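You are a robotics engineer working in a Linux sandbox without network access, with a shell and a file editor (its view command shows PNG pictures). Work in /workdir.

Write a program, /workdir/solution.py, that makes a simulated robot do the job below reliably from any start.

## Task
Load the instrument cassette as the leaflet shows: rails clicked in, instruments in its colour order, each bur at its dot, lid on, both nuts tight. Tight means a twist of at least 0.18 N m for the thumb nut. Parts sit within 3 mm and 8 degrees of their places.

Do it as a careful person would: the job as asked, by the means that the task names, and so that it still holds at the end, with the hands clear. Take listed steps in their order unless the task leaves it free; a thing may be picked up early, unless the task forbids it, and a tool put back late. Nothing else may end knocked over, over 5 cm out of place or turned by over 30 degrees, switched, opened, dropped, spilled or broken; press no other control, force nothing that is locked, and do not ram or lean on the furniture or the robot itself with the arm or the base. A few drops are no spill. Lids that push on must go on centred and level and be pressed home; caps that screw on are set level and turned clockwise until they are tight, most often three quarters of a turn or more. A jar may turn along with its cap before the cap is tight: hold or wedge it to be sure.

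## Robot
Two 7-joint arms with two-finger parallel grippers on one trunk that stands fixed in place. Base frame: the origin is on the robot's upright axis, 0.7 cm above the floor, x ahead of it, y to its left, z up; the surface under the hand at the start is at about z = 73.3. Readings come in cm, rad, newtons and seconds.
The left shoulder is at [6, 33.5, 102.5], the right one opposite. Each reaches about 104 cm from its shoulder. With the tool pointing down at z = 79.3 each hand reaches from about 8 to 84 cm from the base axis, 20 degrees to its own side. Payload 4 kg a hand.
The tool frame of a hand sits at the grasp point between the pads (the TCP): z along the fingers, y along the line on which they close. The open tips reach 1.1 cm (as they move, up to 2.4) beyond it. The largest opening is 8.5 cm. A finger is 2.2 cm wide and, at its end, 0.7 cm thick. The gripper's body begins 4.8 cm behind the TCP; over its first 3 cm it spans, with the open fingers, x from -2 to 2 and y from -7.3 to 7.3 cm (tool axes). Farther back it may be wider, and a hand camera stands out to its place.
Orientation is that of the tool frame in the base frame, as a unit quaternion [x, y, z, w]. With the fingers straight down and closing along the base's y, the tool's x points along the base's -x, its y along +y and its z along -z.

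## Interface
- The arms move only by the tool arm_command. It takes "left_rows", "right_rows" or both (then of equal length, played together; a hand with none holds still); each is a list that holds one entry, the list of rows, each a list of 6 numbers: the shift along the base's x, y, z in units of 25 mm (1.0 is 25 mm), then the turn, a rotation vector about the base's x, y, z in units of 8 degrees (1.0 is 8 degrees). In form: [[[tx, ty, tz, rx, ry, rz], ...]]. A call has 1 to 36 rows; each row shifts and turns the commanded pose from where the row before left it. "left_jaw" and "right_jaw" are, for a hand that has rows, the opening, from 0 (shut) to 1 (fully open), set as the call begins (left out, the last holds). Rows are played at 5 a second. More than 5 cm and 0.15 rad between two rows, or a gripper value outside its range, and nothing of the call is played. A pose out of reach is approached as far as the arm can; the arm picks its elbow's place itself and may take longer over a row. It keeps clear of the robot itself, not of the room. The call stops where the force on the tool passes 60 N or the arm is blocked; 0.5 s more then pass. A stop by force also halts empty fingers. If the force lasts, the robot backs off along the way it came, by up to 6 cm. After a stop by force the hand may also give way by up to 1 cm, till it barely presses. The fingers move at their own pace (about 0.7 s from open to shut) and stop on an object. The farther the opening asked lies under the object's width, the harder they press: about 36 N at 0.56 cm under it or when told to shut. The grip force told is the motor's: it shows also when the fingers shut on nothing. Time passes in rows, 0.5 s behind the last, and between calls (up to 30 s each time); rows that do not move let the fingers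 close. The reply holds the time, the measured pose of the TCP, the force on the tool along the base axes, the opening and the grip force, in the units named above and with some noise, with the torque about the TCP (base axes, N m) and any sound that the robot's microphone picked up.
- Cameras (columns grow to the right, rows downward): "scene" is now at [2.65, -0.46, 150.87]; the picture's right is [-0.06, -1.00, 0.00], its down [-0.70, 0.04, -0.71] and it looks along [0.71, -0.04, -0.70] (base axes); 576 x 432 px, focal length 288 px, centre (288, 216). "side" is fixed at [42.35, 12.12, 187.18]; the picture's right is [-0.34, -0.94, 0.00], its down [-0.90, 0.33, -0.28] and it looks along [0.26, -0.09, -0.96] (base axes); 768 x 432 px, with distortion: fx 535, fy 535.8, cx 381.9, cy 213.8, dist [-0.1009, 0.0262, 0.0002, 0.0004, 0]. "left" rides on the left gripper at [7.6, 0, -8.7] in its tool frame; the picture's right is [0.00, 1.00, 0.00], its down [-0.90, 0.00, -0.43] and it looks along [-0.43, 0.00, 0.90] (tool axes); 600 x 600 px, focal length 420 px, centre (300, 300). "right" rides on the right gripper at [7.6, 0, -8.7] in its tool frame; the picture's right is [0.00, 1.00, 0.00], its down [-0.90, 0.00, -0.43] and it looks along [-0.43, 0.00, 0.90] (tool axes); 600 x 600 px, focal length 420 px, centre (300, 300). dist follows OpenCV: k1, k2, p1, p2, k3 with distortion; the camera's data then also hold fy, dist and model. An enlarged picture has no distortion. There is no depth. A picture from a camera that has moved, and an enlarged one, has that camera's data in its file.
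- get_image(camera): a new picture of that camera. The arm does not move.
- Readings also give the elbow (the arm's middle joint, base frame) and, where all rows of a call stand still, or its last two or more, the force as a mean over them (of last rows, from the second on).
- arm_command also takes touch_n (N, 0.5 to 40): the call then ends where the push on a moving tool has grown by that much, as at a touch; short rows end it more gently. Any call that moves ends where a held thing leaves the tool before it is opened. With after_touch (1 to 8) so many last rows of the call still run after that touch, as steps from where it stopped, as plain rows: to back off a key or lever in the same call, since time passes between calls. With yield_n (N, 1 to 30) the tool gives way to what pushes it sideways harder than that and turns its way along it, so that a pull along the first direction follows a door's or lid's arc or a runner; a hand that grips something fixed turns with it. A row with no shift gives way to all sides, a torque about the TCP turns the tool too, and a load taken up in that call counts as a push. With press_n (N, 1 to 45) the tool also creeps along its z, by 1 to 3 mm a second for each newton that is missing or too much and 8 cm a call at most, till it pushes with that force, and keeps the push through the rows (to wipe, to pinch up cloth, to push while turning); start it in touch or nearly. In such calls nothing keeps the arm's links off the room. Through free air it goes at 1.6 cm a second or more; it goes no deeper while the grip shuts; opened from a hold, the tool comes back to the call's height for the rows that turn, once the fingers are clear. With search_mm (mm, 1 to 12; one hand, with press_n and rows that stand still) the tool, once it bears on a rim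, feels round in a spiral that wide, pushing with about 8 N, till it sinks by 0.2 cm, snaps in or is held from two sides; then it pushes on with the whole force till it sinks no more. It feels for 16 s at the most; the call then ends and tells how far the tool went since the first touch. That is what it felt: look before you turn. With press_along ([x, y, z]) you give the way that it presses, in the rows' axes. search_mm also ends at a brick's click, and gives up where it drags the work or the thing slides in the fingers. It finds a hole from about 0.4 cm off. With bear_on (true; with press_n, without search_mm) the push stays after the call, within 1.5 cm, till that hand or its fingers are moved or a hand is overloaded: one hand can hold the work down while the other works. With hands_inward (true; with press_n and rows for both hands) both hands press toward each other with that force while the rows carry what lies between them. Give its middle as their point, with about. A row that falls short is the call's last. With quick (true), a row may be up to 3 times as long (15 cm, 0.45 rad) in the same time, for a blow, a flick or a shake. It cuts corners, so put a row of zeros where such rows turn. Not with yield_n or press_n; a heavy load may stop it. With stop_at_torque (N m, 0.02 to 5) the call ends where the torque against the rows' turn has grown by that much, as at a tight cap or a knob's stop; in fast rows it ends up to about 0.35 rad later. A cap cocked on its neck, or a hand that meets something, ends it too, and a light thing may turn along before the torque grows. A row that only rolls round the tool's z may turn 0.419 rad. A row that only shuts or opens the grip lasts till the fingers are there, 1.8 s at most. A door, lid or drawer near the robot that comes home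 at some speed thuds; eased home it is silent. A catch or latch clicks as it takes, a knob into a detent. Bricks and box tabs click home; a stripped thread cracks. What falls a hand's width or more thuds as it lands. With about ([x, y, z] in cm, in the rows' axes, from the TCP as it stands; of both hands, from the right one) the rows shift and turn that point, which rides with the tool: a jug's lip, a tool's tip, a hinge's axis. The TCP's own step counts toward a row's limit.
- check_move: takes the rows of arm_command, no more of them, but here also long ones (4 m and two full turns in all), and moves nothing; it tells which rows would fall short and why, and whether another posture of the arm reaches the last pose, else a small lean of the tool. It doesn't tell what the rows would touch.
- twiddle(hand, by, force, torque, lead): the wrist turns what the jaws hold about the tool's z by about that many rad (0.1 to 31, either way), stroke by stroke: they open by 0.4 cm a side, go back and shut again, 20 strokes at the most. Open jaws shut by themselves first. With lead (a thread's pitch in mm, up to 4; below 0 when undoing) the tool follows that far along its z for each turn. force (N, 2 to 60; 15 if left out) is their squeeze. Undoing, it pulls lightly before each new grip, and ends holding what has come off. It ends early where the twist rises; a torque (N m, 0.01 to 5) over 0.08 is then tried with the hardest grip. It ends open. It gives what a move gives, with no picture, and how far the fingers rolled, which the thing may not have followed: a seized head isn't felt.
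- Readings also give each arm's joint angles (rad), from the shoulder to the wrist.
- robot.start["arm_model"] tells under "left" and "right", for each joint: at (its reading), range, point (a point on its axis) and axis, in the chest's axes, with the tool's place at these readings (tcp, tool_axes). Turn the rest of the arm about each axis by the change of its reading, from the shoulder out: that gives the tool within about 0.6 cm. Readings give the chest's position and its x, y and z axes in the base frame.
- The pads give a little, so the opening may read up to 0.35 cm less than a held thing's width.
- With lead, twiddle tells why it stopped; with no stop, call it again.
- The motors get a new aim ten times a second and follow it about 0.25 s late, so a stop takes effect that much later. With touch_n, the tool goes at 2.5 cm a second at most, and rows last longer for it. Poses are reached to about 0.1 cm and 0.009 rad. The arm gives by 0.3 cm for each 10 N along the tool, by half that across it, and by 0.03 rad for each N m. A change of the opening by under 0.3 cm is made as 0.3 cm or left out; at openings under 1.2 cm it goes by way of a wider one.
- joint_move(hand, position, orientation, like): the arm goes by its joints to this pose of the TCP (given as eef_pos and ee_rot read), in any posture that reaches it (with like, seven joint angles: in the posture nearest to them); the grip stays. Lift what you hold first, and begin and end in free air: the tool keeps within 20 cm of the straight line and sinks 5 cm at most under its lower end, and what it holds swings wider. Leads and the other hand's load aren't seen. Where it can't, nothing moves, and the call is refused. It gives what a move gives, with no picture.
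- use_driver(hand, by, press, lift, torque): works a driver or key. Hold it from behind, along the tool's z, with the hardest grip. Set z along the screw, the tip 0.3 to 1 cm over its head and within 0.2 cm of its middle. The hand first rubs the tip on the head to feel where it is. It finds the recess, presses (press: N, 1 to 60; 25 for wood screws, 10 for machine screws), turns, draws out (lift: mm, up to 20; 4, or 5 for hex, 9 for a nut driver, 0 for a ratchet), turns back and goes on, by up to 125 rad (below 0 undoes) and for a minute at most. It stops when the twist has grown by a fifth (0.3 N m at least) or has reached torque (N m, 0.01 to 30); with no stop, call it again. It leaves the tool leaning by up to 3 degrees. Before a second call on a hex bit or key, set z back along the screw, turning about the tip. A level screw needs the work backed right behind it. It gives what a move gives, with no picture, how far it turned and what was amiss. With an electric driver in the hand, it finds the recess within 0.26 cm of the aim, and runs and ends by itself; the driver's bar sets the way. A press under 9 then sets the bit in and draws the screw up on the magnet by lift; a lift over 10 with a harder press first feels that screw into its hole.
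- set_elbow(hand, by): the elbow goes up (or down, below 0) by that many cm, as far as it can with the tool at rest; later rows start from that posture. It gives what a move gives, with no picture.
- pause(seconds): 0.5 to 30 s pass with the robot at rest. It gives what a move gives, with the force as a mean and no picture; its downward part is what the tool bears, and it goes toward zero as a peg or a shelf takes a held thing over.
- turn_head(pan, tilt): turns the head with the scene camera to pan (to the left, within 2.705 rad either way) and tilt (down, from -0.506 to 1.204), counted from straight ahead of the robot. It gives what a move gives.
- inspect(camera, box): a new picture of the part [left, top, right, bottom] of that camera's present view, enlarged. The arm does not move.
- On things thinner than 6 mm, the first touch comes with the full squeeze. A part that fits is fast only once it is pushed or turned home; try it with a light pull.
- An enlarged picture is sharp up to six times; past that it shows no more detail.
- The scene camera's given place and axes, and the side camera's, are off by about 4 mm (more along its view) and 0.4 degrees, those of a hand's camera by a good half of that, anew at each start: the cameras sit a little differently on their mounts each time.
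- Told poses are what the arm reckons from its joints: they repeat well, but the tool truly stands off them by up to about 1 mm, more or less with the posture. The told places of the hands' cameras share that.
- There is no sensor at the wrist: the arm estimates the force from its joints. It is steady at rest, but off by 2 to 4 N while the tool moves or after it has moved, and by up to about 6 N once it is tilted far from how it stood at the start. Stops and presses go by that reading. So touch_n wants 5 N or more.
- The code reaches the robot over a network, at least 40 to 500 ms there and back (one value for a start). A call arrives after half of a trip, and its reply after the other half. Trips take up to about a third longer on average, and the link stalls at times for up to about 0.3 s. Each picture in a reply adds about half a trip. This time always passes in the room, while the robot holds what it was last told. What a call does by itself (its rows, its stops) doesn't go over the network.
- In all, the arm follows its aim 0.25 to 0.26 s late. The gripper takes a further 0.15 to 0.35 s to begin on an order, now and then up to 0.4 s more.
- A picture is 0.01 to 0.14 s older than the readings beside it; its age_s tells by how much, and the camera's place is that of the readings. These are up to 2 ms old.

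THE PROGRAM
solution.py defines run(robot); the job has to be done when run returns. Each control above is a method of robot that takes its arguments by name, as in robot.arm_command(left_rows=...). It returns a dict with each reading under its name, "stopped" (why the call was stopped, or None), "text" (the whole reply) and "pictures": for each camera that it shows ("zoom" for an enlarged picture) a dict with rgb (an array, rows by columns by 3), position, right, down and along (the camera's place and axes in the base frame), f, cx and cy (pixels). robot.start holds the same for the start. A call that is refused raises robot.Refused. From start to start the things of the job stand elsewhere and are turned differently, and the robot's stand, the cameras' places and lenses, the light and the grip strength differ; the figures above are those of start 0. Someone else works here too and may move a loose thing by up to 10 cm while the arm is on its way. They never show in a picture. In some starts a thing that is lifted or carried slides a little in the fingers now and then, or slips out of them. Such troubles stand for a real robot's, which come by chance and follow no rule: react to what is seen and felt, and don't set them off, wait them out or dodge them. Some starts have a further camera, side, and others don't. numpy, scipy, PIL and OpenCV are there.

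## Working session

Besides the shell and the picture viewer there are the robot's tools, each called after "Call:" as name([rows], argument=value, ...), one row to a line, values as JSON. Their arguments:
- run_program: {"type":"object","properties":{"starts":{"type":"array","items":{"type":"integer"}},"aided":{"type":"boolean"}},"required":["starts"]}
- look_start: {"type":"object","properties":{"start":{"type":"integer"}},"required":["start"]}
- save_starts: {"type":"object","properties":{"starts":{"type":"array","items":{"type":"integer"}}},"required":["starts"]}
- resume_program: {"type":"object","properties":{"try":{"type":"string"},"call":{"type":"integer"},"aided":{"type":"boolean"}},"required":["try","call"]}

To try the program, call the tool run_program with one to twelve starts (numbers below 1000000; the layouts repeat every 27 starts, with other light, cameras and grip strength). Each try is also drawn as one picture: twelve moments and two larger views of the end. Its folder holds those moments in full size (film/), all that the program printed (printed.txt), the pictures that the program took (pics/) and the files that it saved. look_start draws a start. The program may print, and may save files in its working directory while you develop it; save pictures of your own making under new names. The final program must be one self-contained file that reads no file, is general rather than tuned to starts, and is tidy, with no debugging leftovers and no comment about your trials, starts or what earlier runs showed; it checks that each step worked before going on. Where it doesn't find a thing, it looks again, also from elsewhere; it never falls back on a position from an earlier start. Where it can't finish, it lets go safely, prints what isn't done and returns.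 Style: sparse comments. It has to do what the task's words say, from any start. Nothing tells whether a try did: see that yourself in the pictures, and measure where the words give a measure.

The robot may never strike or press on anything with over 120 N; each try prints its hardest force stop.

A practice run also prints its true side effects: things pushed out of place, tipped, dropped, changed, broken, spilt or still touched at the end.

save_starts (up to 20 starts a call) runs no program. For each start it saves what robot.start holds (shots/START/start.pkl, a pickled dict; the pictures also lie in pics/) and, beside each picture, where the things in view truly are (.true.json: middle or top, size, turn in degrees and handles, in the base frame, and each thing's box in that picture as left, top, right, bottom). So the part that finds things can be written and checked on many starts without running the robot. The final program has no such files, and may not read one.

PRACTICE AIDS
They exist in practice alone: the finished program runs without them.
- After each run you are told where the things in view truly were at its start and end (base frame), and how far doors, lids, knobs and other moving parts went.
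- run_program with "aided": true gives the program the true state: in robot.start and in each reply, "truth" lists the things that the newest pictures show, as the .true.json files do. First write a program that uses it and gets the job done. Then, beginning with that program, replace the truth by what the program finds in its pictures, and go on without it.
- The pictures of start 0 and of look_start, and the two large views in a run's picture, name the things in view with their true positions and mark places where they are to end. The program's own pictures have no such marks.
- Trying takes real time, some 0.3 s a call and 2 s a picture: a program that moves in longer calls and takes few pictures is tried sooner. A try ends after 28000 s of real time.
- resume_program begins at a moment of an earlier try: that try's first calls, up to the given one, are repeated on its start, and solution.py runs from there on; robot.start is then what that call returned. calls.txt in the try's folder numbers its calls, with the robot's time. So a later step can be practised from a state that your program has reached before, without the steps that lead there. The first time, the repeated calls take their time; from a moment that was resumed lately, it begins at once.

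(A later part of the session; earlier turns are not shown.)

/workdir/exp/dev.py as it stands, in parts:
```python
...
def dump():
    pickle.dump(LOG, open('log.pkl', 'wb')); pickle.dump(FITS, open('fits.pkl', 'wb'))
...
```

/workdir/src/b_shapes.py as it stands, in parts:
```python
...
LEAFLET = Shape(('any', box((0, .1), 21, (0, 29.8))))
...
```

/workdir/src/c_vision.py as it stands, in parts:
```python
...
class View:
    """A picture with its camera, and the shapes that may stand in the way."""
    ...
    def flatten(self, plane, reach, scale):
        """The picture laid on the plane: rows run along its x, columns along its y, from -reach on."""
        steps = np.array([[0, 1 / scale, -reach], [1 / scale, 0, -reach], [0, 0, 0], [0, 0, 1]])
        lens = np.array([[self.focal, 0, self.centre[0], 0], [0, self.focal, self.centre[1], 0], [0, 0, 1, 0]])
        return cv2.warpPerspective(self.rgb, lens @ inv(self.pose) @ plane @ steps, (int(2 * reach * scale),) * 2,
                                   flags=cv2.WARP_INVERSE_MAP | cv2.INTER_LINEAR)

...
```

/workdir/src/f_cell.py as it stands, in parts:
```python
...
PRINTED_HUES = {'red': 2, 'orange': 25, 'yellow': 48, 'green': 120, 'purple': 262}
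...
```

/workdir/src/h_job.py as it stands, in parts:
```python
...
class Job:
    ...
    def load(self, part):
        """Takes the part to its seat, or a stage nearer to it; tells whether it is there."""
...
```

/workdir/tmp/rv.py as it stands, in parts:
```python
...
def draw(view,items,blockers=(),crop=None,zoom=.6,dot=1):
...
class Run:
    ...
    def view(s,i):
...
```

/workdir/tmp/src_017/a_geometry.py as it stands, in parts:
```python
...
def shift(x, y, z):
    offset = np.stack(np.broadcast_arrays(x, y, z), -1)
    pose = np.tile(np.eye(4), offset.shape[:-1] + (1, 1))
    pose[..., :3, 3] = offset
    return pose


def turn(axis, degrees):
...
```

Call:
run_program(starts=[39,42,45,50,52,40,55,30,33,36,43,46], aided=true)

```text
start 39: the program ran to its end; ended at 2458 s after 1431 calls; force stops 0; side effects: none; picture: runs/018_start39/film.png
truly, at the start (base frame, cm): instrument cassette middle [57.1, -4.3, 75.1], turned -79.0 degrees; tapered bur middle [71.1, -28.1, 74.7], turned -5.0 degrees; diamond bur middle [79.1, -49.4, 73.8], turned 55.0 degrees; ceramic bur middle [71.8, -41.8, 74.5], turned -174.0 degrees; coarse sanding bur middle [73.4, -33.5, 76.0], turned 6.0 degrees; fine sanding bur middle [76.7, -26.6, 73.9], turned -4.0 degrees; polishing bur middle [69.5, -38.7, 74.6], turned 0.0 degrees; bur block middle [60.8, -49.6, 74.7], turned 32.0 degrees; blunt probe middle [59.1, -31.5, 75.3], turned -88.0 degrees; small curette middle [67.1, -31.3, 75.3], turned -88.0 degrees; groove file middle [51.1, -31.8, 75.3], turned -88.0 degrees; edge lifter middle [63.1, -31.4, 75.3], turned -88.0 degrees; packing spatula middle [55.1, -31.7, 75.3], turned -88.0 degrees; cassette lid middle [65.7, 26.9, 76.7],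 turned -92.0 degrees; silicone rail middle [49.0, 33.7, 74.7], turned -154.0 degrees; silicone rail middle [54.6, 30.8, 75.0], turned -2.0 degrees
truly, at the end (base frame, cm): instrument cassette middle [53.2, -1.9, 75.1], turned -104.0 degrees; tapered bur middle [60.0, 1.8, 75.9], turned -133.0 degrees; diamond bur middle [59.6, -0.2, 75.9], turned 81.0 degrees; ceramic bur middle [59.1, -2.1, 76.1], turned 36.0 degrees; coarse sanding bur middle [65.4, -5.7, 77.8], turned 77.0 degrees; fine sanding bur middle [38.2, -26.8, 73.9], turned -144.0 degrees; polishing bur middle [39.8, -2.5, 73.8], turned -155.0 degrees; bur block middle [58.7, -3.7, 74.6], turned -104.0 degrees; blunt probe middle [47.2, -0.3, 75.0], turned -104.0 degrees; small curette middle [49.4, -1.0, 75.0], turned -104.0 degrees; groove file middle [51.5, -1.4, 75.0], turned -104.0 degrees; edge lifter middle [53.7, -2.0, 75.0], turned -104.0 degrees; packing spatula middle [55.9, -2.7, 75.0], turned -105.0 degrees; cassette lid middle [65.7, 26.9, 76.7], turned -92.0 degrees; silicone rail middle [50.6, -5.4, 74.7], turned 76.0 degrees; silicone rail middle [52.5, 2.4, 74.7], turned -104.0 degrees
bur block is not in sight
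pink bur: the left arm was held up
pink bur: the bur block is not in sight
pink bur: the bur block is not in sight
pink bur: the bur block is not in sight
pink bur: the bur block is not in sight
pink bur: the bur block is not in sight
pink bur: stopped in row 19 (left hand): the held thing left the tool; the commanded pose 
SKIPPED pink bur
black bur: the bur block is not in sight
black bur: the bur block is not in sight
black bur: the bur block is not in sight
black bur: the bur block is not in sight
black bur: the bur block is not in sight
black bur: the bur block is not in sight
black bur: the bur block is not in sight
black bur: the bur block is not in sight
black bur: the bur block is not in sight
black bur: the bur block is not in sight
black bur: stopped in row 11 (right hand): the held thing left the tool; the commanded pos
black bur: the bur block is not in sight
black bur: the bur block is not in sight
black bur: the bur block is not in sight
black bur: the bur block is not in sight
SKIPPED black bur
review: the right arm does not reach there
review: the left arm does not reach there
review: the left arm does not reach there
review: the right arm does not reach there
review: the left arm does not reach there
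review: the right arm does not reach there
review: the left arm does not reach there
review: the right arm does not reach there
review: the left arm does not reach there
review: the right arm does not reach there
review: the left arm does not reach there
review: the right arm does not reach there
review: the left arm does not reach there
review: the right arm does not reach there
review: the left arm does not reach there
Gave up: no success with the review.
withdrawal: the left arm does not reach there
withdrawal: the right arm does not reach there
withdrawal: the left arm does not reach there
withdrawal: the right arm does not reach there
withdrawal: the left arm does not reach there
withdrawal: the right arm does not reach there
withdrawal: the left arm does not reach there
withdrawal: the right arm does not reach there
withdrawal: the left arm does not reach there
withdrawal: the right arm does not reach there
withdrawal: the left arm does not reach there
withdrawal: the right arm does not reach there
withdrawal: the left arm does not reach there
withdrawal: the right arm does not reach there
withdrawal: the left arm does not reach there
Gave up: no success with the withdrawal.
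Not done: lid, left nut, right nut.

start 42: the program ran to its end; ended at 1438 s after 764 calls; force stops 0; side effects: none; picture: runs/018_start42/film.png
truly, at the start (base frame, cm): instrument cassette middle [64.3, 4.0, 75.6], turned -98.0 degrees; tapered bur middle [73.0, -26.9, 75.2], turned 171.0 degrees; diamond bur middle [78.1, -43.0, 74.3], turned 167.0 degrees; ceramic bur middle [73.9, -38.1, 76.4], turned -96.0 degrees; coarse sanding bur middle [74.8, -29.8, 76.4], turned -96.0 degrees; fine sanding bur middle [80.0, -22.3, 74.4], turned -92.0 degrees; polishing bur middle [75.9, -35.9, 75.1], turned -176.0 degrees; bur block middle [59.2, -40.5, 75.4], turned -6.0 degrees; blunt probe middle [60.9, -26.8, 75.8], turned -96.0 degrees; small curette middle [68.8, -27.7, 75.8], turned -96.0 degrees; groove file middle [52.9, -25.9, 75.8], turned -96.0 degrees; edge lifter middle [64.8, -27.2, 75.8], turned -96.0 degrees; packing spatula middle [56.9, -26.3, 75.8], turned -96.0 degrees; cassette lid middle [76.2, 31.8, 77.2], turned -99.0 degrees; silicone rail middle [60.9, 37.7, 75.5], turned -9.0 degrees; silicone rail middle [65.6, 36.9, 75.5], turned -9.0 degrees
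truly, at the end (base frame, cm): instrument cassette middle [64.2, 4.0, 75.6], turned -98.0 degrees; tapered bur middle [70.7, 8.6, 76.4], turned 137.0 degrees; diamond bur middle [70.3, 6.4, 76.4], turned 97.0 degrees; ceramic bur middle [70.3, 4.3, 76.4], turned -4.0 degrees; coarse sanding bur middle [69.9, 2.4, 76.4], turned -38.0 degrees; fine sanding bur middle [69.6, 0.1, 76.4], turned 136.0 degrees; polishing bur middle [69.3, -1.9, 76.4], turned 155.0 degrees; bur block middle [70.0, 2.9, 75.1], turned -97.0 degrees; blunt probe middle [58.1, 4.7, 75.5], turned -97.0 degrees; small curette middle [60.4, 4.5, 75.5], turned -98.0 degrees; groove file middle [62.6, 4.3, 75.5], turned -98.0 degrees; edge lifter middle [64.8, 3.9, 75.5], turned -98.0 degrees; packing spatula middle [67.1, 3.7, 75.5], turned -98.0 degrees; cassette lid middle [64.3, 4.0, 78.2], turned -98.0 degrees; silicone rail middle [63.1, 8.2, 75.2], turned -98.0 degrees; silicone rail middle [62.0, 0.3, 75.3], turned -97.0 degrees
green instrument: the green instrument has slid in the fingers
green instrument: stopped in row 6 (left hand): the held thing left the tool; the commande
red instrument: the red instrument has slid in the fingers
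The cassette is loaded and closed.

start 45: the program ran to its end; ended at 1377 s after 688 calls; force stops 0; side effects: none; picture: runs/018_start45/film.png
truly, at the start (base frame, cm): instrument cassette middle [54.4, 13.7, 76.0], turned -79.0 degrees; tapered bur middle [72.8, -10.5, 75.5], turned 136.0 degrees; diamond bur middle [71.2, -23.3, 75.5], turned -3.0 degrees; ceramic bur middle [76.6, -20.7, 76.7], turned -85.0 degrees; coarse sanding bur middle [81.1, -13.0, 74.8], turned -71.0 degrees; fine sanding bur middle [69.6, -1.7, 75.5], turned -127.0 degrees; polishing bur middle [72.9, -17.7, 75.5], turned -172.0 degrees; bur block middle [62.8, -28.6, 75.7], turned 35.0 degrees; blunt probe middle [61.6, -12.3, 76.2], turned -85.0 degrees; small curette middle [69.5, -11.5, 76.2], turned -85.0 degrees; groove file middle [53.6, -13.0, 76.2], turned -85.0 degrees; edge lifter middle [65.5, -11.9, 76.2], turned -85.0 degrees; packing spatula middle [57.6, -12.7, 76.2], turned -85.0 degrees; cassette lid middle [65.0, 47.7, 77.5], turned -87.0 degrees; silicone rail middle [40.7, 56.2, 74.8], turned -160.0 degrees; silicone rail middle [53.6, 50.5, 75.9], turned 3.0 degrees
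truly, at the end (base frame, cm): instrument cassette middle [54.4, 13.8, 76.0], turned -79.0 degrees; tapered bur middle [59.1, 20.0, 76.7], turned -42.0 degrees; diamond bur middle [59.4, 18.0, 76.7], turned 140.0 degrees; ceramic bur middle [59.9, 15.8, 76.7], turned -14.0 degrees; coarse sanding bur middle [60.3, 13.7, 76.8], turned -147.0 degrees; fine sanding bur middle [60.7, 11.7, 76.7], turned -56.0 degrees; polishing bur middle [61.1, 9.7, 76.8], turned 137.0 degrees; bur block middle [60.2, 14.5, 75.4], turned -79.0 degrees; blunt probe middle [48.4, 12.6, 75.9], turned -79.0 degrees; small curette middle [50.6, 12.9, 75.9], turned -79.0 degrees; groove file middle [52.8, 13.5, 75.9], turned -79.0 degrees; edge lifter middle [55.0, 13.8, 75.9], turned -79.0 degrees; packing spatula middle [57.1, 14.3, 75.9], turned -79.0 degrees; cassette lid middle [54.5, 13.7, 78.5], turned -79.0 degrees; silicone rail middle [52.0, 17.4, 75.6], turned 101.0 degrees; silicone rail middle [53.5, 9.5, 75.6], turned 101.0 degrees
The cassette is loaded and closed.

start 50: the program ran to its end; ended at 1537 s after 734 calls; force stops 0; side effects: none; picture: runs/018_start50/film.png
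truly, at the start (base frame, cm): instrument cassette middle [60.1, -0.7, 76.5], turned -90.0 degrees; tapered bur middle [79.3, -22.7, 77.2], turned -88.0 degrees; diamond bur middle [78.8, -41.3, 77.2], turned -128.0 degrees; ceramic bur middle [79.8, -35.3, 77.2], turned -88.0 degrees; coarse sanding bur middle [77.1, -27.8, 76.1], turned -155.0 degrees; fine sanding bur middle [80.2, -13.3, 75.2], turned 104.0 degrees; polishing bur middle [76.4, -32.3, 76.0], turned 159.0 degrees; bur block middle [65.6, -39.8, 76.2], turned 2.0 degrees; blunt probe middle [65.2, -26.0, 76.7], turned -88.0 degrees; small curette middle [73.2, -25.7, 76.7], turned -88.0 degrees; groove file middle [57.2, -26.3, 76.7], turned -88.0 degrees; edge lifter middle [69.2, -25.8, 76.7], turned -88.0 degrees; packing spatula middle [61.2, -26.1, 76.7], turned -88.0 degrees; cassette lid middle [68.9, 38.9, 78.0], turned -89.0 degrees; silicone rail middle [45.2, 46.4, 75.3], turned 42.0 degrees; silicone rail middle [54.7, 43.8, 76.1], turned 11.0 degrees
truly, at the end (base frame, cm): instrument cassette middle [60.2, -0.8, 76.5], turned -91.0 degrees; tapered bur middle [66.0, 4.4, 77.2], turned -51.0 degrees; diamond bur middle [66.0, 2.4, 77.2], turned 54.0 degrees; ceramic bur middle [66.0, 0.2, 77.2], turned 8.0 degrees; coarse sanding bur middle [65.9, -2.0, 77.3], turned 144.0 degrees; fine sanding bur middle [66.0, -3.9, 77.2], turned 147.0 degrees; polishing bur middle [65.9, -6.0, 77.3], turned 127.0 degrees; bur block middle [65.9, -1.2, 75.9], turned -90.0 degrees; blunt probe middle [54.0, -0.7, 76.4], turned -90.0 degrees; small curette middle [56.3, -0.8, 76.4], turned -91.0 degrees; groove file middle [58.4, -0.8, 76.4], turned -91.0 degrees; edge lifter middle [60.8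, -0.9, 76.4], turned -91.0 degrees; packing spatula middle [63.0, -0.8, 76.4], turned -91.0 degrees; cassette lid middle [60.2, -0.7, 79.0], turned -91.0 degrees; silicone rail middle [58.5, 3.3, 76.1], turned -90.0 degrees; silicone rail middle [58.4, -4.7, 76.1], turned 89.0 degrees
The cassette is loaded and closed.

start 52: the program ran to its end; ended at 436 s after 163 calls; force stops 0; side effects: none; picture: runs/018_start52/film.png
truly, at the start (base frame, cm): instrument cassette middle [65.2, 1.0, 75.2], turned -80.0 degrees; tapered bur middle [80.0, -26.7, 75.9], turned -91.0 degrees; diamond bur middle [74.7, -45.8, 74.7], turned -80.0 degrees; ceramic bur middle [78.0, -41.3, 74.5], turned 179.0 degrees; coarse sanding bur middle [77.7, -30.9, 74.8], turned 169.0 degrees; fine sanding bur middle [77.9, -22.7, 74.7], turned -171.0 degrees; polishing bur middle [79.9, -35.1, 76.0], turned -91.0 degrees; bur block middle [65.4, -43.0, 74.9], turned -1.0 degrees; blunt probe middle [65.8, -29.2, 75.4], turned -91.0 degrees; small curette middle [73.8, -29.4, 75.4], turned -91.0 degrees; groove file middle [57.8, -29.1, 75.4], turned -91.0 degrees; edge lifter middle [69.8, -29.3, 75.4], turned -91.0 degrees; packing spatula middle [61.8, -29.1, 75.4], turned -91.0 degrees; cassette lid middle [72.8, 31.5, 76.7], turned -90.0 degrees; silicone rail middle [52.0, 35.2, 74.0], turned 5.0 degrees; silicone rail middle [61.6, 34.9, 75.1], turned 0.0 degrees
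truly, at the end (base frame, cm): instrument cassette middle [65.2, 1.0, 75.2], turned -80.0 degrees; diamond bur middle [74.7, -45.8, 74.7], turned -80.0 degrees; coarse sanding bur middle [77.7, -30.9, 74.8], turned 169.0 degrees; fine sanding bur middle [77.9, -22.7, 74.7], turned -171.0 degrees; bur block middle [65.4, -43.0, 74.9], turned -1.0 degrees; blunt probe middle [65.8, -29.2, 75.4], turned -91.0 degrees; small curette middle [73.8, -29.4, 75.4], turned -91.0 degrees; groove file middle [57.8, -29.1, 75.4], turned -91.0 degrees; edge lifter middle [69.8, -29.3, 75.4], turned -91.0 degrees; packing spatula middle [61.8, -29.1, 75.4], turned -91.0 degrees; cassette lid middle [72.8, 31.5, 76.7], turned -90.0 degrees; silicone rail middle [64.8, -3.3, 75.2], turned 86.0 degrees; silicone rail middle [61.6, 34.9, 75.1], turned 0.0 degrees; thumb nut middle [56.9, 21.4, 76.2], turned -180.0 degrees; thumb nut middle [61.9, 21.4, 76.2], turned -180.0 degrees; cassette left board middle [67.6, 31.4, 74.3], turned -90.0 degrees
right rail: there is no way to grip the right rail
right rail: there is no way to grip the right rail
right rail: there is no way to grip the right rail
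right rail: there is no way to grip the right rail
right rail: there is no way to grip the right rail
right rail: there is no way to grip the right rail
right rail: there is no way to grip the right rail
right rail: there is no way to grip the right rail
right rail: there is no way to grip the right rail
right rail: there is no way to grip the right rail
right rail: there is no way to grip the right rail
right rail: there is no way to grip the right rail
right rail: there is no way to grip the right rail
right rail: there is no way to grip the right rail
Gave up: no success with the right rail.
Not done: right rail, left rail, bur block, orange instrument, purple instrument, green instrument, yellow instrument, red instrument, grey bur, gold bur, white bur, brown bur, pink bur, black bur, lid, left nut, right nut.

start 40: the program ran to its end; ended at 1938 s after 969 calls; force stops 0; side effects: none; picture: runs/018_start40/film.png
truly, at the start (base frame, cm): instrument cassette middle [58.6, 3.2, 75.1], turned -113.0 degrees; tapered bur middle [76.3, -24.3, 74.6], turned -41.0 degrees; diamond bur middle [78.8, -38.7, 74.6], turned 3.0 degrees; ceramic bur middle [85.5, -36.3, 73.7], turned 15.0 degrees; coarse sanding bur middle [75.7, -22.2, 74.8], turned 25.0 degrees; fine sanding bur middle [77.1, -20.7, 74.7], turned 23.0 degrees; polishing bur middle [87.5, -27.3, 73.8], turned 39.0 degrees; bur block middle [66.9, -40.2, 74.9], turned 6.0 degrees; blunt probe middle [65.7, -26.4, 75.3], turned -84.0 degrees; small curette middle [73.6, -25.6, 75.3], turned -84.0 degrees; groove file middle [57.7, -27.2, 75.3], turned -84.0 degrees; edge lifter middle [69.7, -26.0, 75.3], turned -84.0 degrees; packing spatula middle [61.7, -26.8, 75.3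], turned -84.0 degrees; cassette lid middle [66.1, 35.5, 76.7], turned -89.0 degrees; silicone rail middle [46.2, 36.9, 74.6], turned -179.0 degrees; silicone rail middle [54.8, 38.7, 75.0], turned 1.0 degrees
truly, at the end (base frame, cm): instrument cassette middle [58.8, 3.0, 75.1], turned -113.0 degrees; tapered bur middle [66.2, 5.7, 75.9], turned 73.0 degrees; diamond bur middle [65.4, 3.8, 75.9], turned 136.0 degrees; ceramic bur middle [64.5, 1.9, 75.9], turned -133.0 degrees; coarse sanding bur middle [63.7, -0.2, 75.9], turned -32.0 degrees; fine sanding bur middle [62.9, -2.1, 75.9], turned 45.0 degrees; polishing bur middle [62.1, -4.0, 75.9], turned -59.0 degrees; bur block middle [64.0, 0.5, 74.6], turned -113.0 degrees; blunt probe middle [53.1, 5.4, 75.0], turned -113.0 degrees; small curette middle [55.1, 4.5, 75.0], turned -113.0 degrees; groove file middle [57.1, 3.5, 75.0], turned -113.0 degrees; edge lifter middle [59.2, 2.6, 75.0], turned -113.0 degrees; packing spatula middle [61.3, 1.8, 75.0], turned -113.0 degrees; cassette lid middle [58.8, 2.9, 77.7], turned -113.0 degrees; silicone rail middle [58.7, 7.4, 74.7], turned 67.0 degrees; silicone rail middle [55.7, 0.0, 74.7], turned -113.0 degrees
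brown bur: the brown bur has slid in the fingers
The cassette is loaded and closed.

start 55: the program ran to its end; ended at 1498 s after 730 calls; force stops 0; side effects: none; picture: runs/018_start55/film.png
truly, at the start (base frame, cm): instrument cassette middle [61.2, 10.3, 76.1], turned -78.0 degrees; tapered bur middle [72.5, -17.9, 75.6], turned -166.0 degrees; diamond bur middle [73.7, -35.1, 76.9], turned -92.0 degrees; ceramic bur middle [77.8, -27.8, 74.7], turned 33.0 degrees; coarse sanding bur middle [74.2, -22.5, 76.9], turned -92.0 degrees; fine sanding bur middle [74.5, -14.1, 76.9], turned -92.0 degrees; polishing bur middle [74.0, -26.7, 76.9], turned -92.0 degrees; bur block middle [62.3, -38.6, 75.7], turned 148.0 degrees; blunt probe middle [60.0, -20.6, 76.3], turned -92.0 degrees; small curette middle [68.0, -20.8, 76.3], turned -92.0 degrees; groove file middle [52.0, -20.3, 76.3], turned -92.0 degrees; edge lifter middle [64.0, -20.7, 76.3], turned -92.0 degrees; packing spatula middle [56.0, -20.4, 76.3], turned -92.0 degrees; cassette lid middle [70.8, 40.4, 77.7], turned -93.0 degrees; silicone rail middle [55.0, 44.6, 76.0], turned -3.0 degrees; silicone rail middle [59.8, 44.4, 76.0], turned -3.0 degrees
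truly, at the end (base frame, cm): instrument cassette middle [61.2, 10.3, 76.1], turned -79.0 degrees; tapered bur middle [65.9, 16.5, 76.9], turned 13.0 degrees; ceramic bur middle [66.7, 12.6, 76.9], turned -118.0 degrees; coarse sanding bur middle [67.2, 10.4, 76.9], turned -8.0 degrees; fine sanding bur middle [67.5, 8.4, 76.9], turned -12.0 degrees; bur block middle [67.0, 11.1, 75.6], turned -79.0 degrees; blunt probe middle [55.1, 9.0, 76.0], turned -79.0 degrees; small curette middle [57.3, 9.4, 76.0], turned -79.0 degrees; groove file middle [59.5, 9.9, 76.0], turned -79.0 degrees; edge lifter middle [61.7, 10.4, 76.0], turned -79.0 degrees; packing spatula middle [64.0, 10.7, 76.0], turned -79.0 degrees; cassette lid middle [61.2, 10.2, 78.7], turned -79.0 degrees; silicone rail middle [58.7, 13.8, 75.7], turned -78.0 degrees; silicone rail middle [60.3, 6.0, 75.7], turned -79.0 degrees; thumb nut middle [58.8, 22.1, 78.4], turned 144.0 degrees; thumb nut middle [63.6, -1.6, 78.4], turned -86.0 degrees
red instrument: the red instrument has slid in the fingers
grey bur: the fingers did not close on the grey bur
grey bur: stopped in row 3 (right hand): the held thing left the tool; the commanded pose 
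gold bur: the gold bur is no longer where it was
The cassette is loaded and closed.

start 30: the program ran to its end; ended at 603 s after 377 calls; force stops 0; side effects: none; picture: runs/018_start30/film.png
truly, at the start (base frame, cm): instrument cassette middle [57.2, -2.7, 76.2], turned -101.0 degrees; tapered bur middle [75.3, -30.2, 75.1], turned 39.0 degrees; diamond bur middle [72.7, -51.0, 76.9], turned 80.0 degrees; ceramic bur middle [68.1, -47.4, 75.6], turned 91.0 degrees; coarse sanding bur middle [69.9, -34.4, 75.9], turned -173.0 degrees; fine sanding bur middle [69.4, -27.3, 75.8], turned -7.0 degrees; polishing bur middle [68.2, -41.2, 75.7], turned -124.0 degrees; bur block middle [57.1, -48.4, 76.0], turned 9.0 degrees; blunt probe middle [57.9, -35.4, 76.4], turned -90.0 degrees; small curette middle [65.9, -35.4, 76.4], turned -90.0 degrees; groove file middle [49.9, -35.3, 76.4], turned -90.0 degrees; edge lifter middle [61.9, -35.4, 76.4], turned -90.0 degrees; packing spatula middle [53.9, -35.3, 76.4], turned -90.0 degrees; cassette lid middle [69.3, 28.1, 77.8], turned -89.0 degrees; silicone rail middle [53.2, 31.3, 76.1], turned 1.0 degrees; silicone rail middle [56.3, 33.7, 75.8], turned -6.0 degrees
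truly, at the end (base frame, cm): instrument cassette middle [57.2, -2.7, 76.2], turned -101.0 degrees; diamond bur middle [72.7, -51.0, 76.9], turned 80.0 degrees; ceramic bur middle [68.1, -47.4, 75.6], turned 91.0 degrees; coarse sanding bur middle [69.9, -34.4, 75.9], turned -173.0 degrees; fine sanding bur middle [69.4, -27.3, 75.8], turned -7.0 degrees; polishing bur middle [68.2, -41.2, 75.7], turned -124.0 degrees; bur block middle [57.1, -48.4, 76.0], turned 9.0 degrees; blunt probe middle [57.9, -35.4, 76.4], turned -90.0 degrees; small curette middle [65.9, -35.4, 76.4], turned -90.0 degrees; groove file middle [49.9, -35.3, 76.4], turned -90.0 degrees; edge lifter middle [61.9, -35.4, 76.4], turned -90.0 degrees; packing spatula middle [53.9, -35.3, 76.4], turned -90.0 degrees; cassette lid middle [69.3, 28.1, 77.8], turned -89.0 degrees; silicone rail middle [53.2, 31.3, 76.1], turned 1.0 degrees; silicone rail middle [56.3, 33.7, 75.8], turned -6.0 degrees; thumb nut middle [53.4, 17.9, 77.2], turned -179.0 degrees
survey: the leaflet cannot be read
survey: the leaflet cannot be read
survey: the leaflet cannot be read
survey: the leaflet cannot be read
survey: the leaflet cannot be read
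survey: the leaflet cannot be read
survey: the leaflet cannot be read
survey: the leaflet cannot be read
survey: the leaflet cannot be read
survey: the leaflet cannot be read
survey: the leaflet cannot be read
survey: the leaflet cannot be read
survey: the leaflet cannot be read
survey: the leaflet cannot be read
survey: the leaflet cannot be read
Gave up: no success with the survey.
Not done: right rail, left rail, bur block, red instrument, orange instrument, yellow instrument, green instrument, purple instrument, grey bur, gold bur, white bur, brown bur, pink bur, black bur, lid, left nut, right nut.

start 33: the program ran to its end; ended at 1349 s after 693 calls; force stops 0; side effects: none; picture: runs/018_start33/film.png
truly, at the start (base frame, cm): instrument cassette middle [56.8, 16.4, 75.9], turned -62.0 degrees; tapered bur middle [69.8, -10.4, 75.4], turned -153.0 degrees; diamond bur middle [82.3, -28.7, 74.6], turned 1.0 degrees; ceramic bur middle [70.3, -23.4, 75.3], turned 168.0 degrees; coarse sanding bur middle [69.5, -14.6, 75.5], turned -7.0 degrees; fine sanding bur middle [75.0, -5.5, 74.9], turned 89.0 degrees; polishing bur middle [72.9, -19.5, 76.7], turned -87.0 degrees; bur block middle [59.0, -28.5, 75.6], turned 3.0 degrees; blunt probe middle [58.4, -14.7, 76.1], turned -87.0 degrees; small curette middle [66.4, -14.3, 76.1], turned -87.0 degrees; groove file middle [50.4, -15.2, 76.1], turned -87.0 degrees; edge lifter middle [62.4, -14.5, 76.1], turned -87.0 degrees; packing spatula middle [54.4, -14.9, 76.1], turned -87.0 degrees; cassette lid middle [62.9, 48.0, 77.4], turned -85.0 degrees; silicone rail middle [41.7, 55.0, 75.3], turned 147.0 degrees; silicone rail middle [51.5, 50.6, 75.8], turned 5.0 degrees
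truly, at the end (base frame, cm): instrument cassette middle [56.7, 16.7, 75.9], turned -61.0 degrees; coarse sanding bur middle [62.4, 18.6, 76.7], turned 171.0 degrees; bur block middle [62.0, 19.1, 75.3], turned -61.0 degrees; blunt probe middle [51.3, 13.7, 75.8], turned -61.0 degrees; small curette middle [53.3, 14.7, 75.8], turned -61.0 degrees; groove file middle [55.2, 16.0, 75.8], turned -61.0 degrees; edge lifter middle [57.2, 16.8, 75.8], turned -61.0 degrees; packing spatula middle [59.1, 18.1, 75.8], turned -61.0 degrees; cassette lid middle [56.8, 16.6, 78.4], turned -62.0 degrees; silicone rail middle [53.3, 19.4, 75.5], turned 119.0 degrees; silicone rail middle [57.1, 12.3, 75.5], turned 119.0 degrees; thumb nut middle [62.5, 6.0, 78.2], turned 164.0 degrees; thumb nut middle [50.9, 27.3, 78.2], turned 2.0 degrees; cassette left board middle [57.7, 47.6, 75.0], turned -85.0 degrees
The cassette is loaded and closed.

start 36: the program ran to its end; ended at 1553 s after 687 calls; force stops 0; side effects: none; picture: runs/018_start36/film.png
truly, at the start (base frame, cm): instrument cassette middle [53.7, -4.6, 76.1], turned -92.0 degrees; tapered bur middle [69.1, -28.3, 75.6], turned 24.0 degrees; diamond bur middle [73.9, -50.0, 75.6], turned 180.0 degrees; ceramic bur middle [66.0, -44.5, 75.5], turned 42.0 degrees; coarse sanding bur middle [72.1, -34.2, 76.9], turned -92.0 degrees; fine sanding bur middle [69.8, -24.6, 75.7], turned -35.0 degrees; polishing bur middle [67.4, -33.8, 75.6], turned 17.0 degrees; bur block middle [57.5, -46.3, 75.9], turned -2.0 degrees; blunt probe middle [58.0, -32.5, 76.3], turned -92.0 degrees; small curette middle [66.0, -32.7, 76.3], turned -92.0 degrees; groove file middle [50.0, -32.3, 76.3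], turned -92.0 degrees; edge lifter middle [62.0, -32.6, 76.3], turned -92.0 degrees; packing spatula middle [54.0, -32.4, 76.3], turned -92.0 degrees; cassette lid middle [67.1, 25.3, 77.7], turned -94.0 degrees; silicone rail middle [48.7, 34.9, 75.7], turned -146.0 degrees; silicone rail middle [56.2, 29.5, 76.0], turned -4.0 degrees
truly, at the end (base frame, cm): instrument cassette middle [53.7, -4.6, 76.1], turned -93.0 degrees; tapered bur middle [59.8, 0.4, 76.9], turned 108.0 degrees; diamond bur middle [59.7, -1.6, 76.9], turned 125.0 degrees; ceramic bur middle [59.5, -3.9, 76.9], turned 146.0 degrees; coarse sanding bur middle [59.6, -5.9, 76.9], turned 166.0 degrees; fine sanding bur middle [59.4, -8.1, 76.9], turned -142.0 degrees; polishing bur middle [59.2, -10.2, 76.9], turned 87.0 degrees; bur block middle [59.5, -5.3, 75.6], turned -93.0 degrees; blunt probe middle [47.6, -4.3, 76.0], turned -93.0 degrees; small curette middle [49.8, -4.5, 76.0], turned -93.0 degrees; groove file middle [52.0, -4.7, 76.0], turned -93.0 degrees; edge lifter middle [54.3, -4.7, 76.0], turned -93.0 degrees; packing spatula middle [56.5, -4.9, 76.0], turned -93.0 degrees; cassette lid middle [53.8, -4.7, 78.7], turned -93.0 degrees; silicone rail middle [52.2, -0.6, 75.7], turned 87.0 degrees; silicone rail middle [51.8, -8.6, 75.7], turned 87.0 degrees
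The cassette is loaded and closed.

start 43: the program ran to its end; ended at 1710 s after 763 calls; force stops 0; side effects: none; picture: runs/018_start43/film.png
truly, at the start (base frame, cm): instrument cassette middle [57.3, 7.1, 75.9], turned -92.0 degrees; tapered bur middle [79.2, -18.6, 74.6], turned 174.0 degrees; diamond bur middle [81.2, -34.6, 74.6], turned -176.0 degrees; ceramic bur middle [74.8, -32.3, 75.2], turned -163.0 degrees; coarse sanding bur middle [76.1, -22.6, 76.6], turned -87.0 degrees; fine sanding bur middle [75.4, -10.6, 74.8], turned -146.0 degrees; polishing bur middle [80.4, -25.5, 74.6], turned 38.0 degrees; bur block middle [62.4, -35.7, 75.6], turned 3.0 degrees; blunt probe middle [61.8, -21.9, 76.1], turned -87.0 degrees; small curette middle [69.8, -21.5, 76.1], turned -87.0 degrees; groove file middle [53.8, -22.2, 76.1], turned -87.0 degrees; edge lifter middle [65.8, -21.7, 76.1], turned -87.0 degrees; packing spatula middle [57.8, -22.1, 76.1], turned -87.0 degrees; cassette lid middle [67.3, 38.7, 77.4], turned -92.0 degrees; silicone rail middle [46.4, 49.0, 75.2], turned 178.0 degrees; silicone rail middle [55.5, 46.4, 75.5], turned 1.0 degrees
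truly, at the end (base frame, cm): instrument cassette middle [57.4, 7.2, 75.9], turned -92.0 degrees; tapered bur middle [63.4, 12.3, 76.6], turned -110.0 degrees; diamond bur middle [63.4, 10.2, 76.6], turned -59.0 degrees; ceramic bur middle [63.2, 8.2, 76.6], turned -42.0 degrees; coarse sanding bur middle [63.2, 6.1, 76.6], turned 77.0 degrees; fine sanding bur middle [63.1, 3.9, 76.6], turned -158.0 degrees; polishing bur middle [63.1, 1.8, 76.6], turned -2.0 degrees; bur block middle [63.2, 6.7, 75.3], turned -92.0 degrees; blunt probe middle [51.2, 7.4, 75.8], turned -92.0 degrees; small curette middle [53.5, 7.2, 75.8], turned -92.0 degrees; groove file middle [55.7, 7.2, 75.8], turned -92.0 degrees; edge lifter middle [57.9, 7.1, 75.8], turned -92.0 degrees; packing spatula middle [60.2, 7.1, 75.8], turned -92.0 degrees; cassette lid middle [57.4, 7.1, 78.4], turned -92.0 degrees; silicone rail middle [55.8, 11.3, 75.5], turned 88.0 degrees; silicone rail middle [55.6, 3.3, 75.5], turned 88.0 degrees
white bur: the fingers did not close on the white bur
white bur: the fingers did not close on the white bur
white bur: stopped in row 3 (right hand): the held thing left the tool; the commanded pose
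white bur: the fingers did not close on the white bur
The cassette is loaded and closed.

start 46: the program ran to its end; ended at 1357 s after 727 calls; force stops 0; side effects: none; picture: runs/018_start46/film.png
truly, at the start (base frame, cm): instrument cassette middle [63.6, -7.3, 75.8], turned -91.0 degrees; tapered bur middle [78.1, -30.3, 75.3], turned 30.0 degrees; diamond bur middle [78.5, -49.0, 75.3], turned -66.0 degrees; ceramic bur middle [78.7, -43.0, 75.2], turned 7.0 degrees; coarse sanding bur middle [81.3, -32.7, 76.7], turned 47.0 degrees; fine sanding bur middle [86.3, -27.6, 74.6], turned -163.0 degrees; polishing bur middle [76.9, -38.4, 75.3], turned 50.0 degrees; bur block middle [69.3, -51.3, 75.6], turned -171.0 degrees; blunt probe middle [66.3, -35.3, 76.0], turned -86.0 degrees; small curette middle [74.3, -34.8, 76.0], turned -86.0 degrees; groove file middle [58.3, -35.8, 76.0], turned -86.0 degrees; edge lifter middle [70.3, -35.0, 76.0], turned -86.0 degrees; packing spatula middle [62.3, -35.5, 76.0], turned -86.0 degrees; cassette lid middle [75.1, 29.0, 77.4], turned -91.0 degrees; silicone rail middle [54.3, 35.8, 75.1], turned 179.0 degrees; silicone rail middle [64.0, 32.8, 75.7], turned -1.0 degrees
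truly, at the end (base frame, cm): instrument cassette middle [63.6, -7.3, 75.8], turned -91.0 degrees; diamond bur middle [69.3, -4.3, 76.6], turned 111.0 degrees; coarse sanding bur middle [69.4, -8.6, 76.6], turned -36.0 degrees; fine sanding bur middle [69.3, -10.6, 76.6], turned 142.0 degrees; bur block middle [69.4, -7.9, 75.3], turned -91.0 degrees; blunt probe middle [57.4, -7.2, 75.7], turned -91.0 degrees; small curette middle [59.7, -7.3, 75.7], turned -91.0 degrees; groove file middle [61.9, -7.2, 75.7], turned -91.0 degrees; edge lifter middle [64.1, -7.3, 75.7], turned -91.0 degrees; packing spatula middle [66.4, -7.4, 75.7], turned -91.0 degrees; cassette lid middle [63.6, -7.4, 78.4], turned -91.0 degrees; silicone rail middle [62.0, -3.3, 75.4], turned 89.0 degrees; silicone rail middle [61.8, -11.3, 75.4], turned -91.0 degrees; thumb nut middle [63.4, -19.4, 78.1], turned -117.0 degrees; thumb nut middle [63.8, 4.8, 78.1], turned -148.0 degrees; cassette right board middle [69.6, -38.6, 75.0], turned -86.0 degrees
white bur: stopped in row 2 (right hand): the held thing left the tool; the commanded pose
The cassette is loaded and closed.
```

```bash
cd /workdir; grep 'fit.* any.*V1\]' runs/018_start30/out.txt | head -5; for r in runs/01[678]*; do grep 'fit.* any \[V1\]' $r/out.txt | sed 's/.*\[<//; s/>,/ /; s/[]|]//g' | sort -k7 -n | tail -1 | tr '\n' ' '; grep -m4 'grid' $r/out.txt | sed -n 1,4p | awk '{gsub(/[<|]/,"")} $4>-12 && $4<20 {x=$3;y=$4} END{printf "%s %s ",x,y}'; echo $r; done | awk '{printf "%.1f %.1f p%.1f y%.1f s%.2f %s; ", $1-$8,$2-$9,$5,$6,$7,substr($10,15)}'; cat > tmp/i4.py <<'E'
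exec(open('tmp/rv.py').read())
R=Run('018_start30')
ids=[i for i,l in enumerate(R.calls) if l[2]['camera']=='scene']; print(ids[:6])
n=max((n for n,f in enumerate(R.F) if f.get('spread')==(4,5,.1,0,1.5,6)),key=lambda n:R.F[n]['out'][1])
a=draw(R.view(1),[(LEAFLET,R.F[n]['out'][0])]); b=cv2.imread(R.files[ids[2]])
cv2.imwrite('tmp/m.png',np.hstack([a,b]))
E
python3 tmp/i4.py
```

```text
      ~fit9 any [V1] [<81.90 -10.06 74.77 |0.1 28.0 -3.9>,0.98]
      ~fit10 any [V1] [<82.07 -9.90 74.76 |0.1 28.4 -4.8>,0.98]
      ~fit11 any [V1] [<82.11 3.72 74.76 |0.0 29.8 -0.7>,0.75]
      ~fit12 any [V1] [<82.28 3.44 74.74 |0.0 30.0 -0.6>,0.76]
21.2 0.8 p29.8 y-4.2 s1.00 0; 21.1 -1.1 p28.7 y-3.5 s1.00 10; 24.2 -4.1 p29.3 y-3.8 s1.00 11; 25.5 -2.1 p29.6 y9.1 s1.00 13; 27.4 0.2 p28.4 y5.0 s1.00 17; 27.2 1.4 p29.2 y-1.8 s1.00 2; 20.9 0.5 p29.6 y-4.0 s1.00 4; 22.8 -1.9 p29.3 y-6.4 s0.96 5; 22.6 -1.0 p31.2 y-5.9 s1.00 7; 27.9 1.7 p29.5 y0.8 s0.97 8; 25.3 -2.0 p29.2 y9.0 s1.00 13; 26.3 1.9 p28.8 y0.3 s0.99 35; 22.6 8.0 p29.5 y4.6 s1.00 39; 24.1 1.6 p28.6 y-1.7 s0.99 41; 21.5 -3.2 p29.6 y-5.5 s0.99 42; 25.6 3.6 p29.2 y4.6 s1.00 45; 20.6 0.9 p29.3 y-2.8 s1.00 48; 24.9 6.7 p31.2 y7.0 s1.00 49; 25.8 4.7 p29.4 y3.2 s1.00 50; 22.4 -6.2 p29.1 y-2.6 s1.00 51; 18.6 -1.4 p32.5 y-0.2 s0.99 52; 28.1 3.9 p29.1 y-3.0 s0.99 53; 24.3 -7.5 p28.4 y-4.8 s0.98 30; 23.0 1.7 p28.7 y2.6 s1.00 33; 24.2 4.6 p29.7 y-1.6 s1.00 36; 22.5 8.0 p29.0 y4.8 s1.00 39; 27.1 -0.6 p29.7 y8.8 s0.96 40; 21.6 -3.1 p30.1 y-5.6 s0.99 42; 24.9 1.1 p29.0 y2.4 s1.00 43; 25.5 3.5 p29.5 y4.5 s1.00 45; 24.1 4.5 p29.1 y0.3 s1.00 46; 25.8 5.1 p30.1 y2.2 s1.00 50; 18.4 -1.6 p32.0 y0.1 s0.99 52; 21.8 -1.6 p28.1 y0.9 s1.00 55; [0, 1, 13, 14, 15, 16]
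```

View /workdir/tmp/m.png

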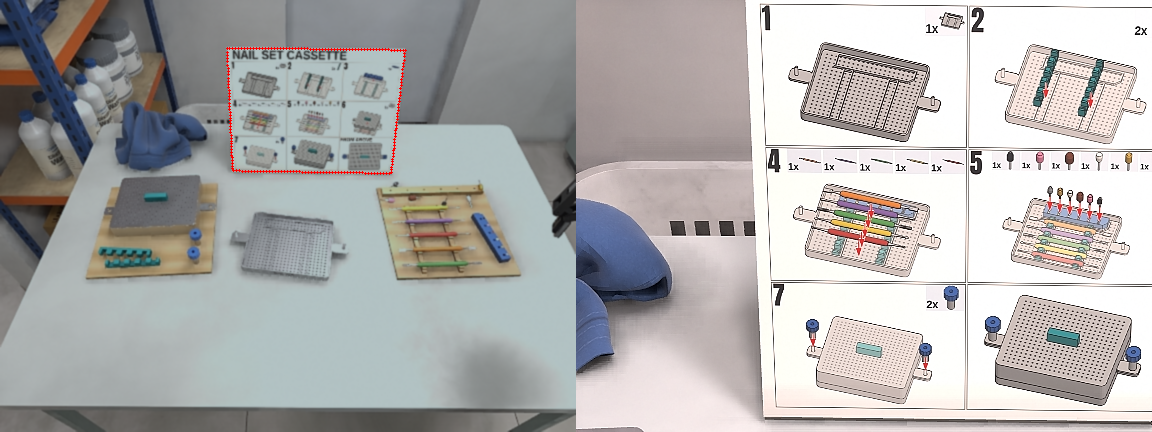

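```bash
cd /workdir && cat > tmp/i8.py <<'E'
exec(open('tmp/rv.py').read())
ims=[];D=[]
for d in sorted(glob.glob('runs/01[5678]_*')):
    R=Run(d[5:])
    ids=[i for i,l in enumerate(R.calls) if l[2]['camera']=='scene']
    n=max((n for n,f in enumerate(R.F) if f.get('spread')==(4,5,.1,0,1.5,6)),key=lambda n:R.F[n]['out'][1])
    v=View(load(R.files[ids[2]]),R.F[n]['views'][0]['white'])
    panel, scale = R.F[n]['out'][0] @ shift(0, 13.5, 13.5) @ turn('y', 90), 16
    flat=v.flatten(panel,8,scale); D.append((d,flat))
    hue, saturation, _ = cv2.split(cv2.cvtColor(flat / np.float32(np.percentile(flat, 80, (0, 1))), cv2.COLOR_RGB2HSV))
    bars = [ndimage.gaussian_filter(np.float32((abs((hue - h + 180) % 360 - 180) < 10) & (saturation > .25)), (.3 * scale, 1.5 * scale)) for h in PRINTED_HUES.values()]
    places = np.array([np.unravel_index(bar.argmax(), bar.shape) for bar in bars]) / scale
    m=np.array([b.max() for b in bars])
    if m.min()<.2 or '30' in d: print(d[5:],m,places[:,0],places[:,1])
    ims.append(np.uint8(np.clip(flat*170,0,255))[60:200,40:220,::-1])
pickle.dump(D,open('tmp/leaf.pkl','wb'))
ims+=[ims[0]*0]*(-len(ims)%8)
cv2.imwrite('tmp/m.png',np.vstack([np.hstack(ims[i:i+8]) for i in range(0,len(ims),8)]))
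E
python3 tmp/i8.py
```

```text
015_start1 [0.39 0.36 0.3  0.2  0.17] [9.5  6.94 8.75 8.06 7.44] [8.38 7.62 8.69 8.75 8.38]
015_start19 [0.38 0.35 0.3  0.19 0.2 ] [9.75 7.19 9.   8.31 7.69] [9.56 8.75 9.88 9.94 9.56]
015_start6 [0.37 0.34 0.29 0.2  0.18] [9.12 6.69 8.5  7.81 7.19] [8.62 7.69 8.62 8.69 8.44]
015_start9 [0.37 0.35 0.29 0.19 0.17] [9.19 6.69 8.5  7.88 7.25] [8.5  7.75 8.69 8.56 8.31]
016_start0 [0.38 0.34 0.29 0.21 0.14] [9.06 6.56 8.38 7.75 7.06] [8.44 7.75 8.62 8.5  8.44]
016_start10 [0.35 0.33 0.28 0.19 0.21] [9.12 6.62 8.44 7.75 7.19] [8.69 7.88 8.81 8.81 8.38]
016_start11 [0.36 0.34 0.29 0.19 0.2 ] [9.31 6.81 8.62 8.   7.38] [8.69 7.94 8.88 8.75 8.5 ]
016_start2 [0.38 0.34 0.29 0.19 0.2 ] [9.44 6.94 8.75 8.06 7.5 ] [8.5  7.69 8.62 8.75 8.25]
016_start4 [0.38 0.35 0.29 0.21 0.18] [8.94 6.44 8.19 7.56 6.94] [8.62 7.81 8.94 8.88 8.56]
016_start5 [0.39 0.36 0.3  0.19 0.16] [9.81 7.25 9.06 8.38 7.75] [9.56 8.75 9.88 9.94 9.62]
017_start35 [0.36 0.33 0.28 0.19 0.2 ] [9.38 6.88 8.69 8.   7.44] [8.5  7.69 8.62 8.69 8.19]
017_start39 [0.38 0.34 0.3  0.2  0.18] [9.06 6.56 8.38 7.69 7.06] [8.56 7.75 8.69 8.81 8.5 ]
017_start41 [0.36 0.33 0.27 0.18 0.2 ] [9.19 6.69 8.5  7.81 7.19] [8.56 7.75 8.69 8.75 8.5 ]
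017_start42 [0.36 0.33 0.27 0.19 0.21] [9.06 6.56 8.38 7.75 7.12] [8.5  7.75 8.62 8.5  8.25]
017_start45 [0.37 0.35 0.3  0.2  0.14] [9.38 6.88 8.69 8.   7.38] [8.56 7.75 8.69 8.81 8.5 ]
017_start48 [0.38 0.35 0.29 0.2  0.19] [9.44 6.94 8.75 8.12 7.5 ] [8.5  7.62 8.62 8.5  8.19]
017_start52 [0.36 0.35 0.29 0.18 0.1 ] [9.06 6.62 8.38 7.69 7.  ] [8.38 7.56 8.56 8.75 8.62]
017_start53 [0.38 0.36 0.29 0.2  0.19] [9.38 6.88 8.62 8.   7.38] [8.38 7.56 8.69 8.62 8.31]
018_start30 [0.41 0.36 0.28 0.02 0.01] [9.25 6.69 8.5  7.81 7.38] [8.5  7.75 8.81 9.19 7.06]
018_start39 [0.37 0.35 0.29 0.2  0.17] [9.25 6.75 8.56 7.88 7.25] [8.62 7.81 8.75 8.88 8.56]
018_start40 [0.37 0.35 0.29 0.19 0.2 ] [9.62 7.12 8.94 8.31 7.69] [8.44 7.44 8.56 8.44 8.12]
018_start42 [0.35 0.33 0.27 0.2  0.2 ] [9.12 6.69 8.44 7.81 7.19] [8.38 7.5  8.5  8.44 8.19]
018_start43 [0.38 0.35 0.28 0.21 0.18] [9.06 6.62 8.38 7.75 7.06] [8.69 7.75 8.81 8.75 8.62]
018_start45 [0.37 0.35 0.29 0.2  0.13] [9.06 6.62 8.38 7.75 7.06] [8.56 7.62 8.69 8.62 8.62]
018_start52 [0.37 0.35 0.29 0.17 0.1 ] [9.25 6.81 8.56 7.88 7.25] [8.19 7.38 8.38 8.56 8.25]
018_start55 [0.36 0.34 0.29 0.18 0.19] [9.06 6.56 8.38 7.69 7.12] [8.69 7.88 8.81 8.88 8.38]
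```

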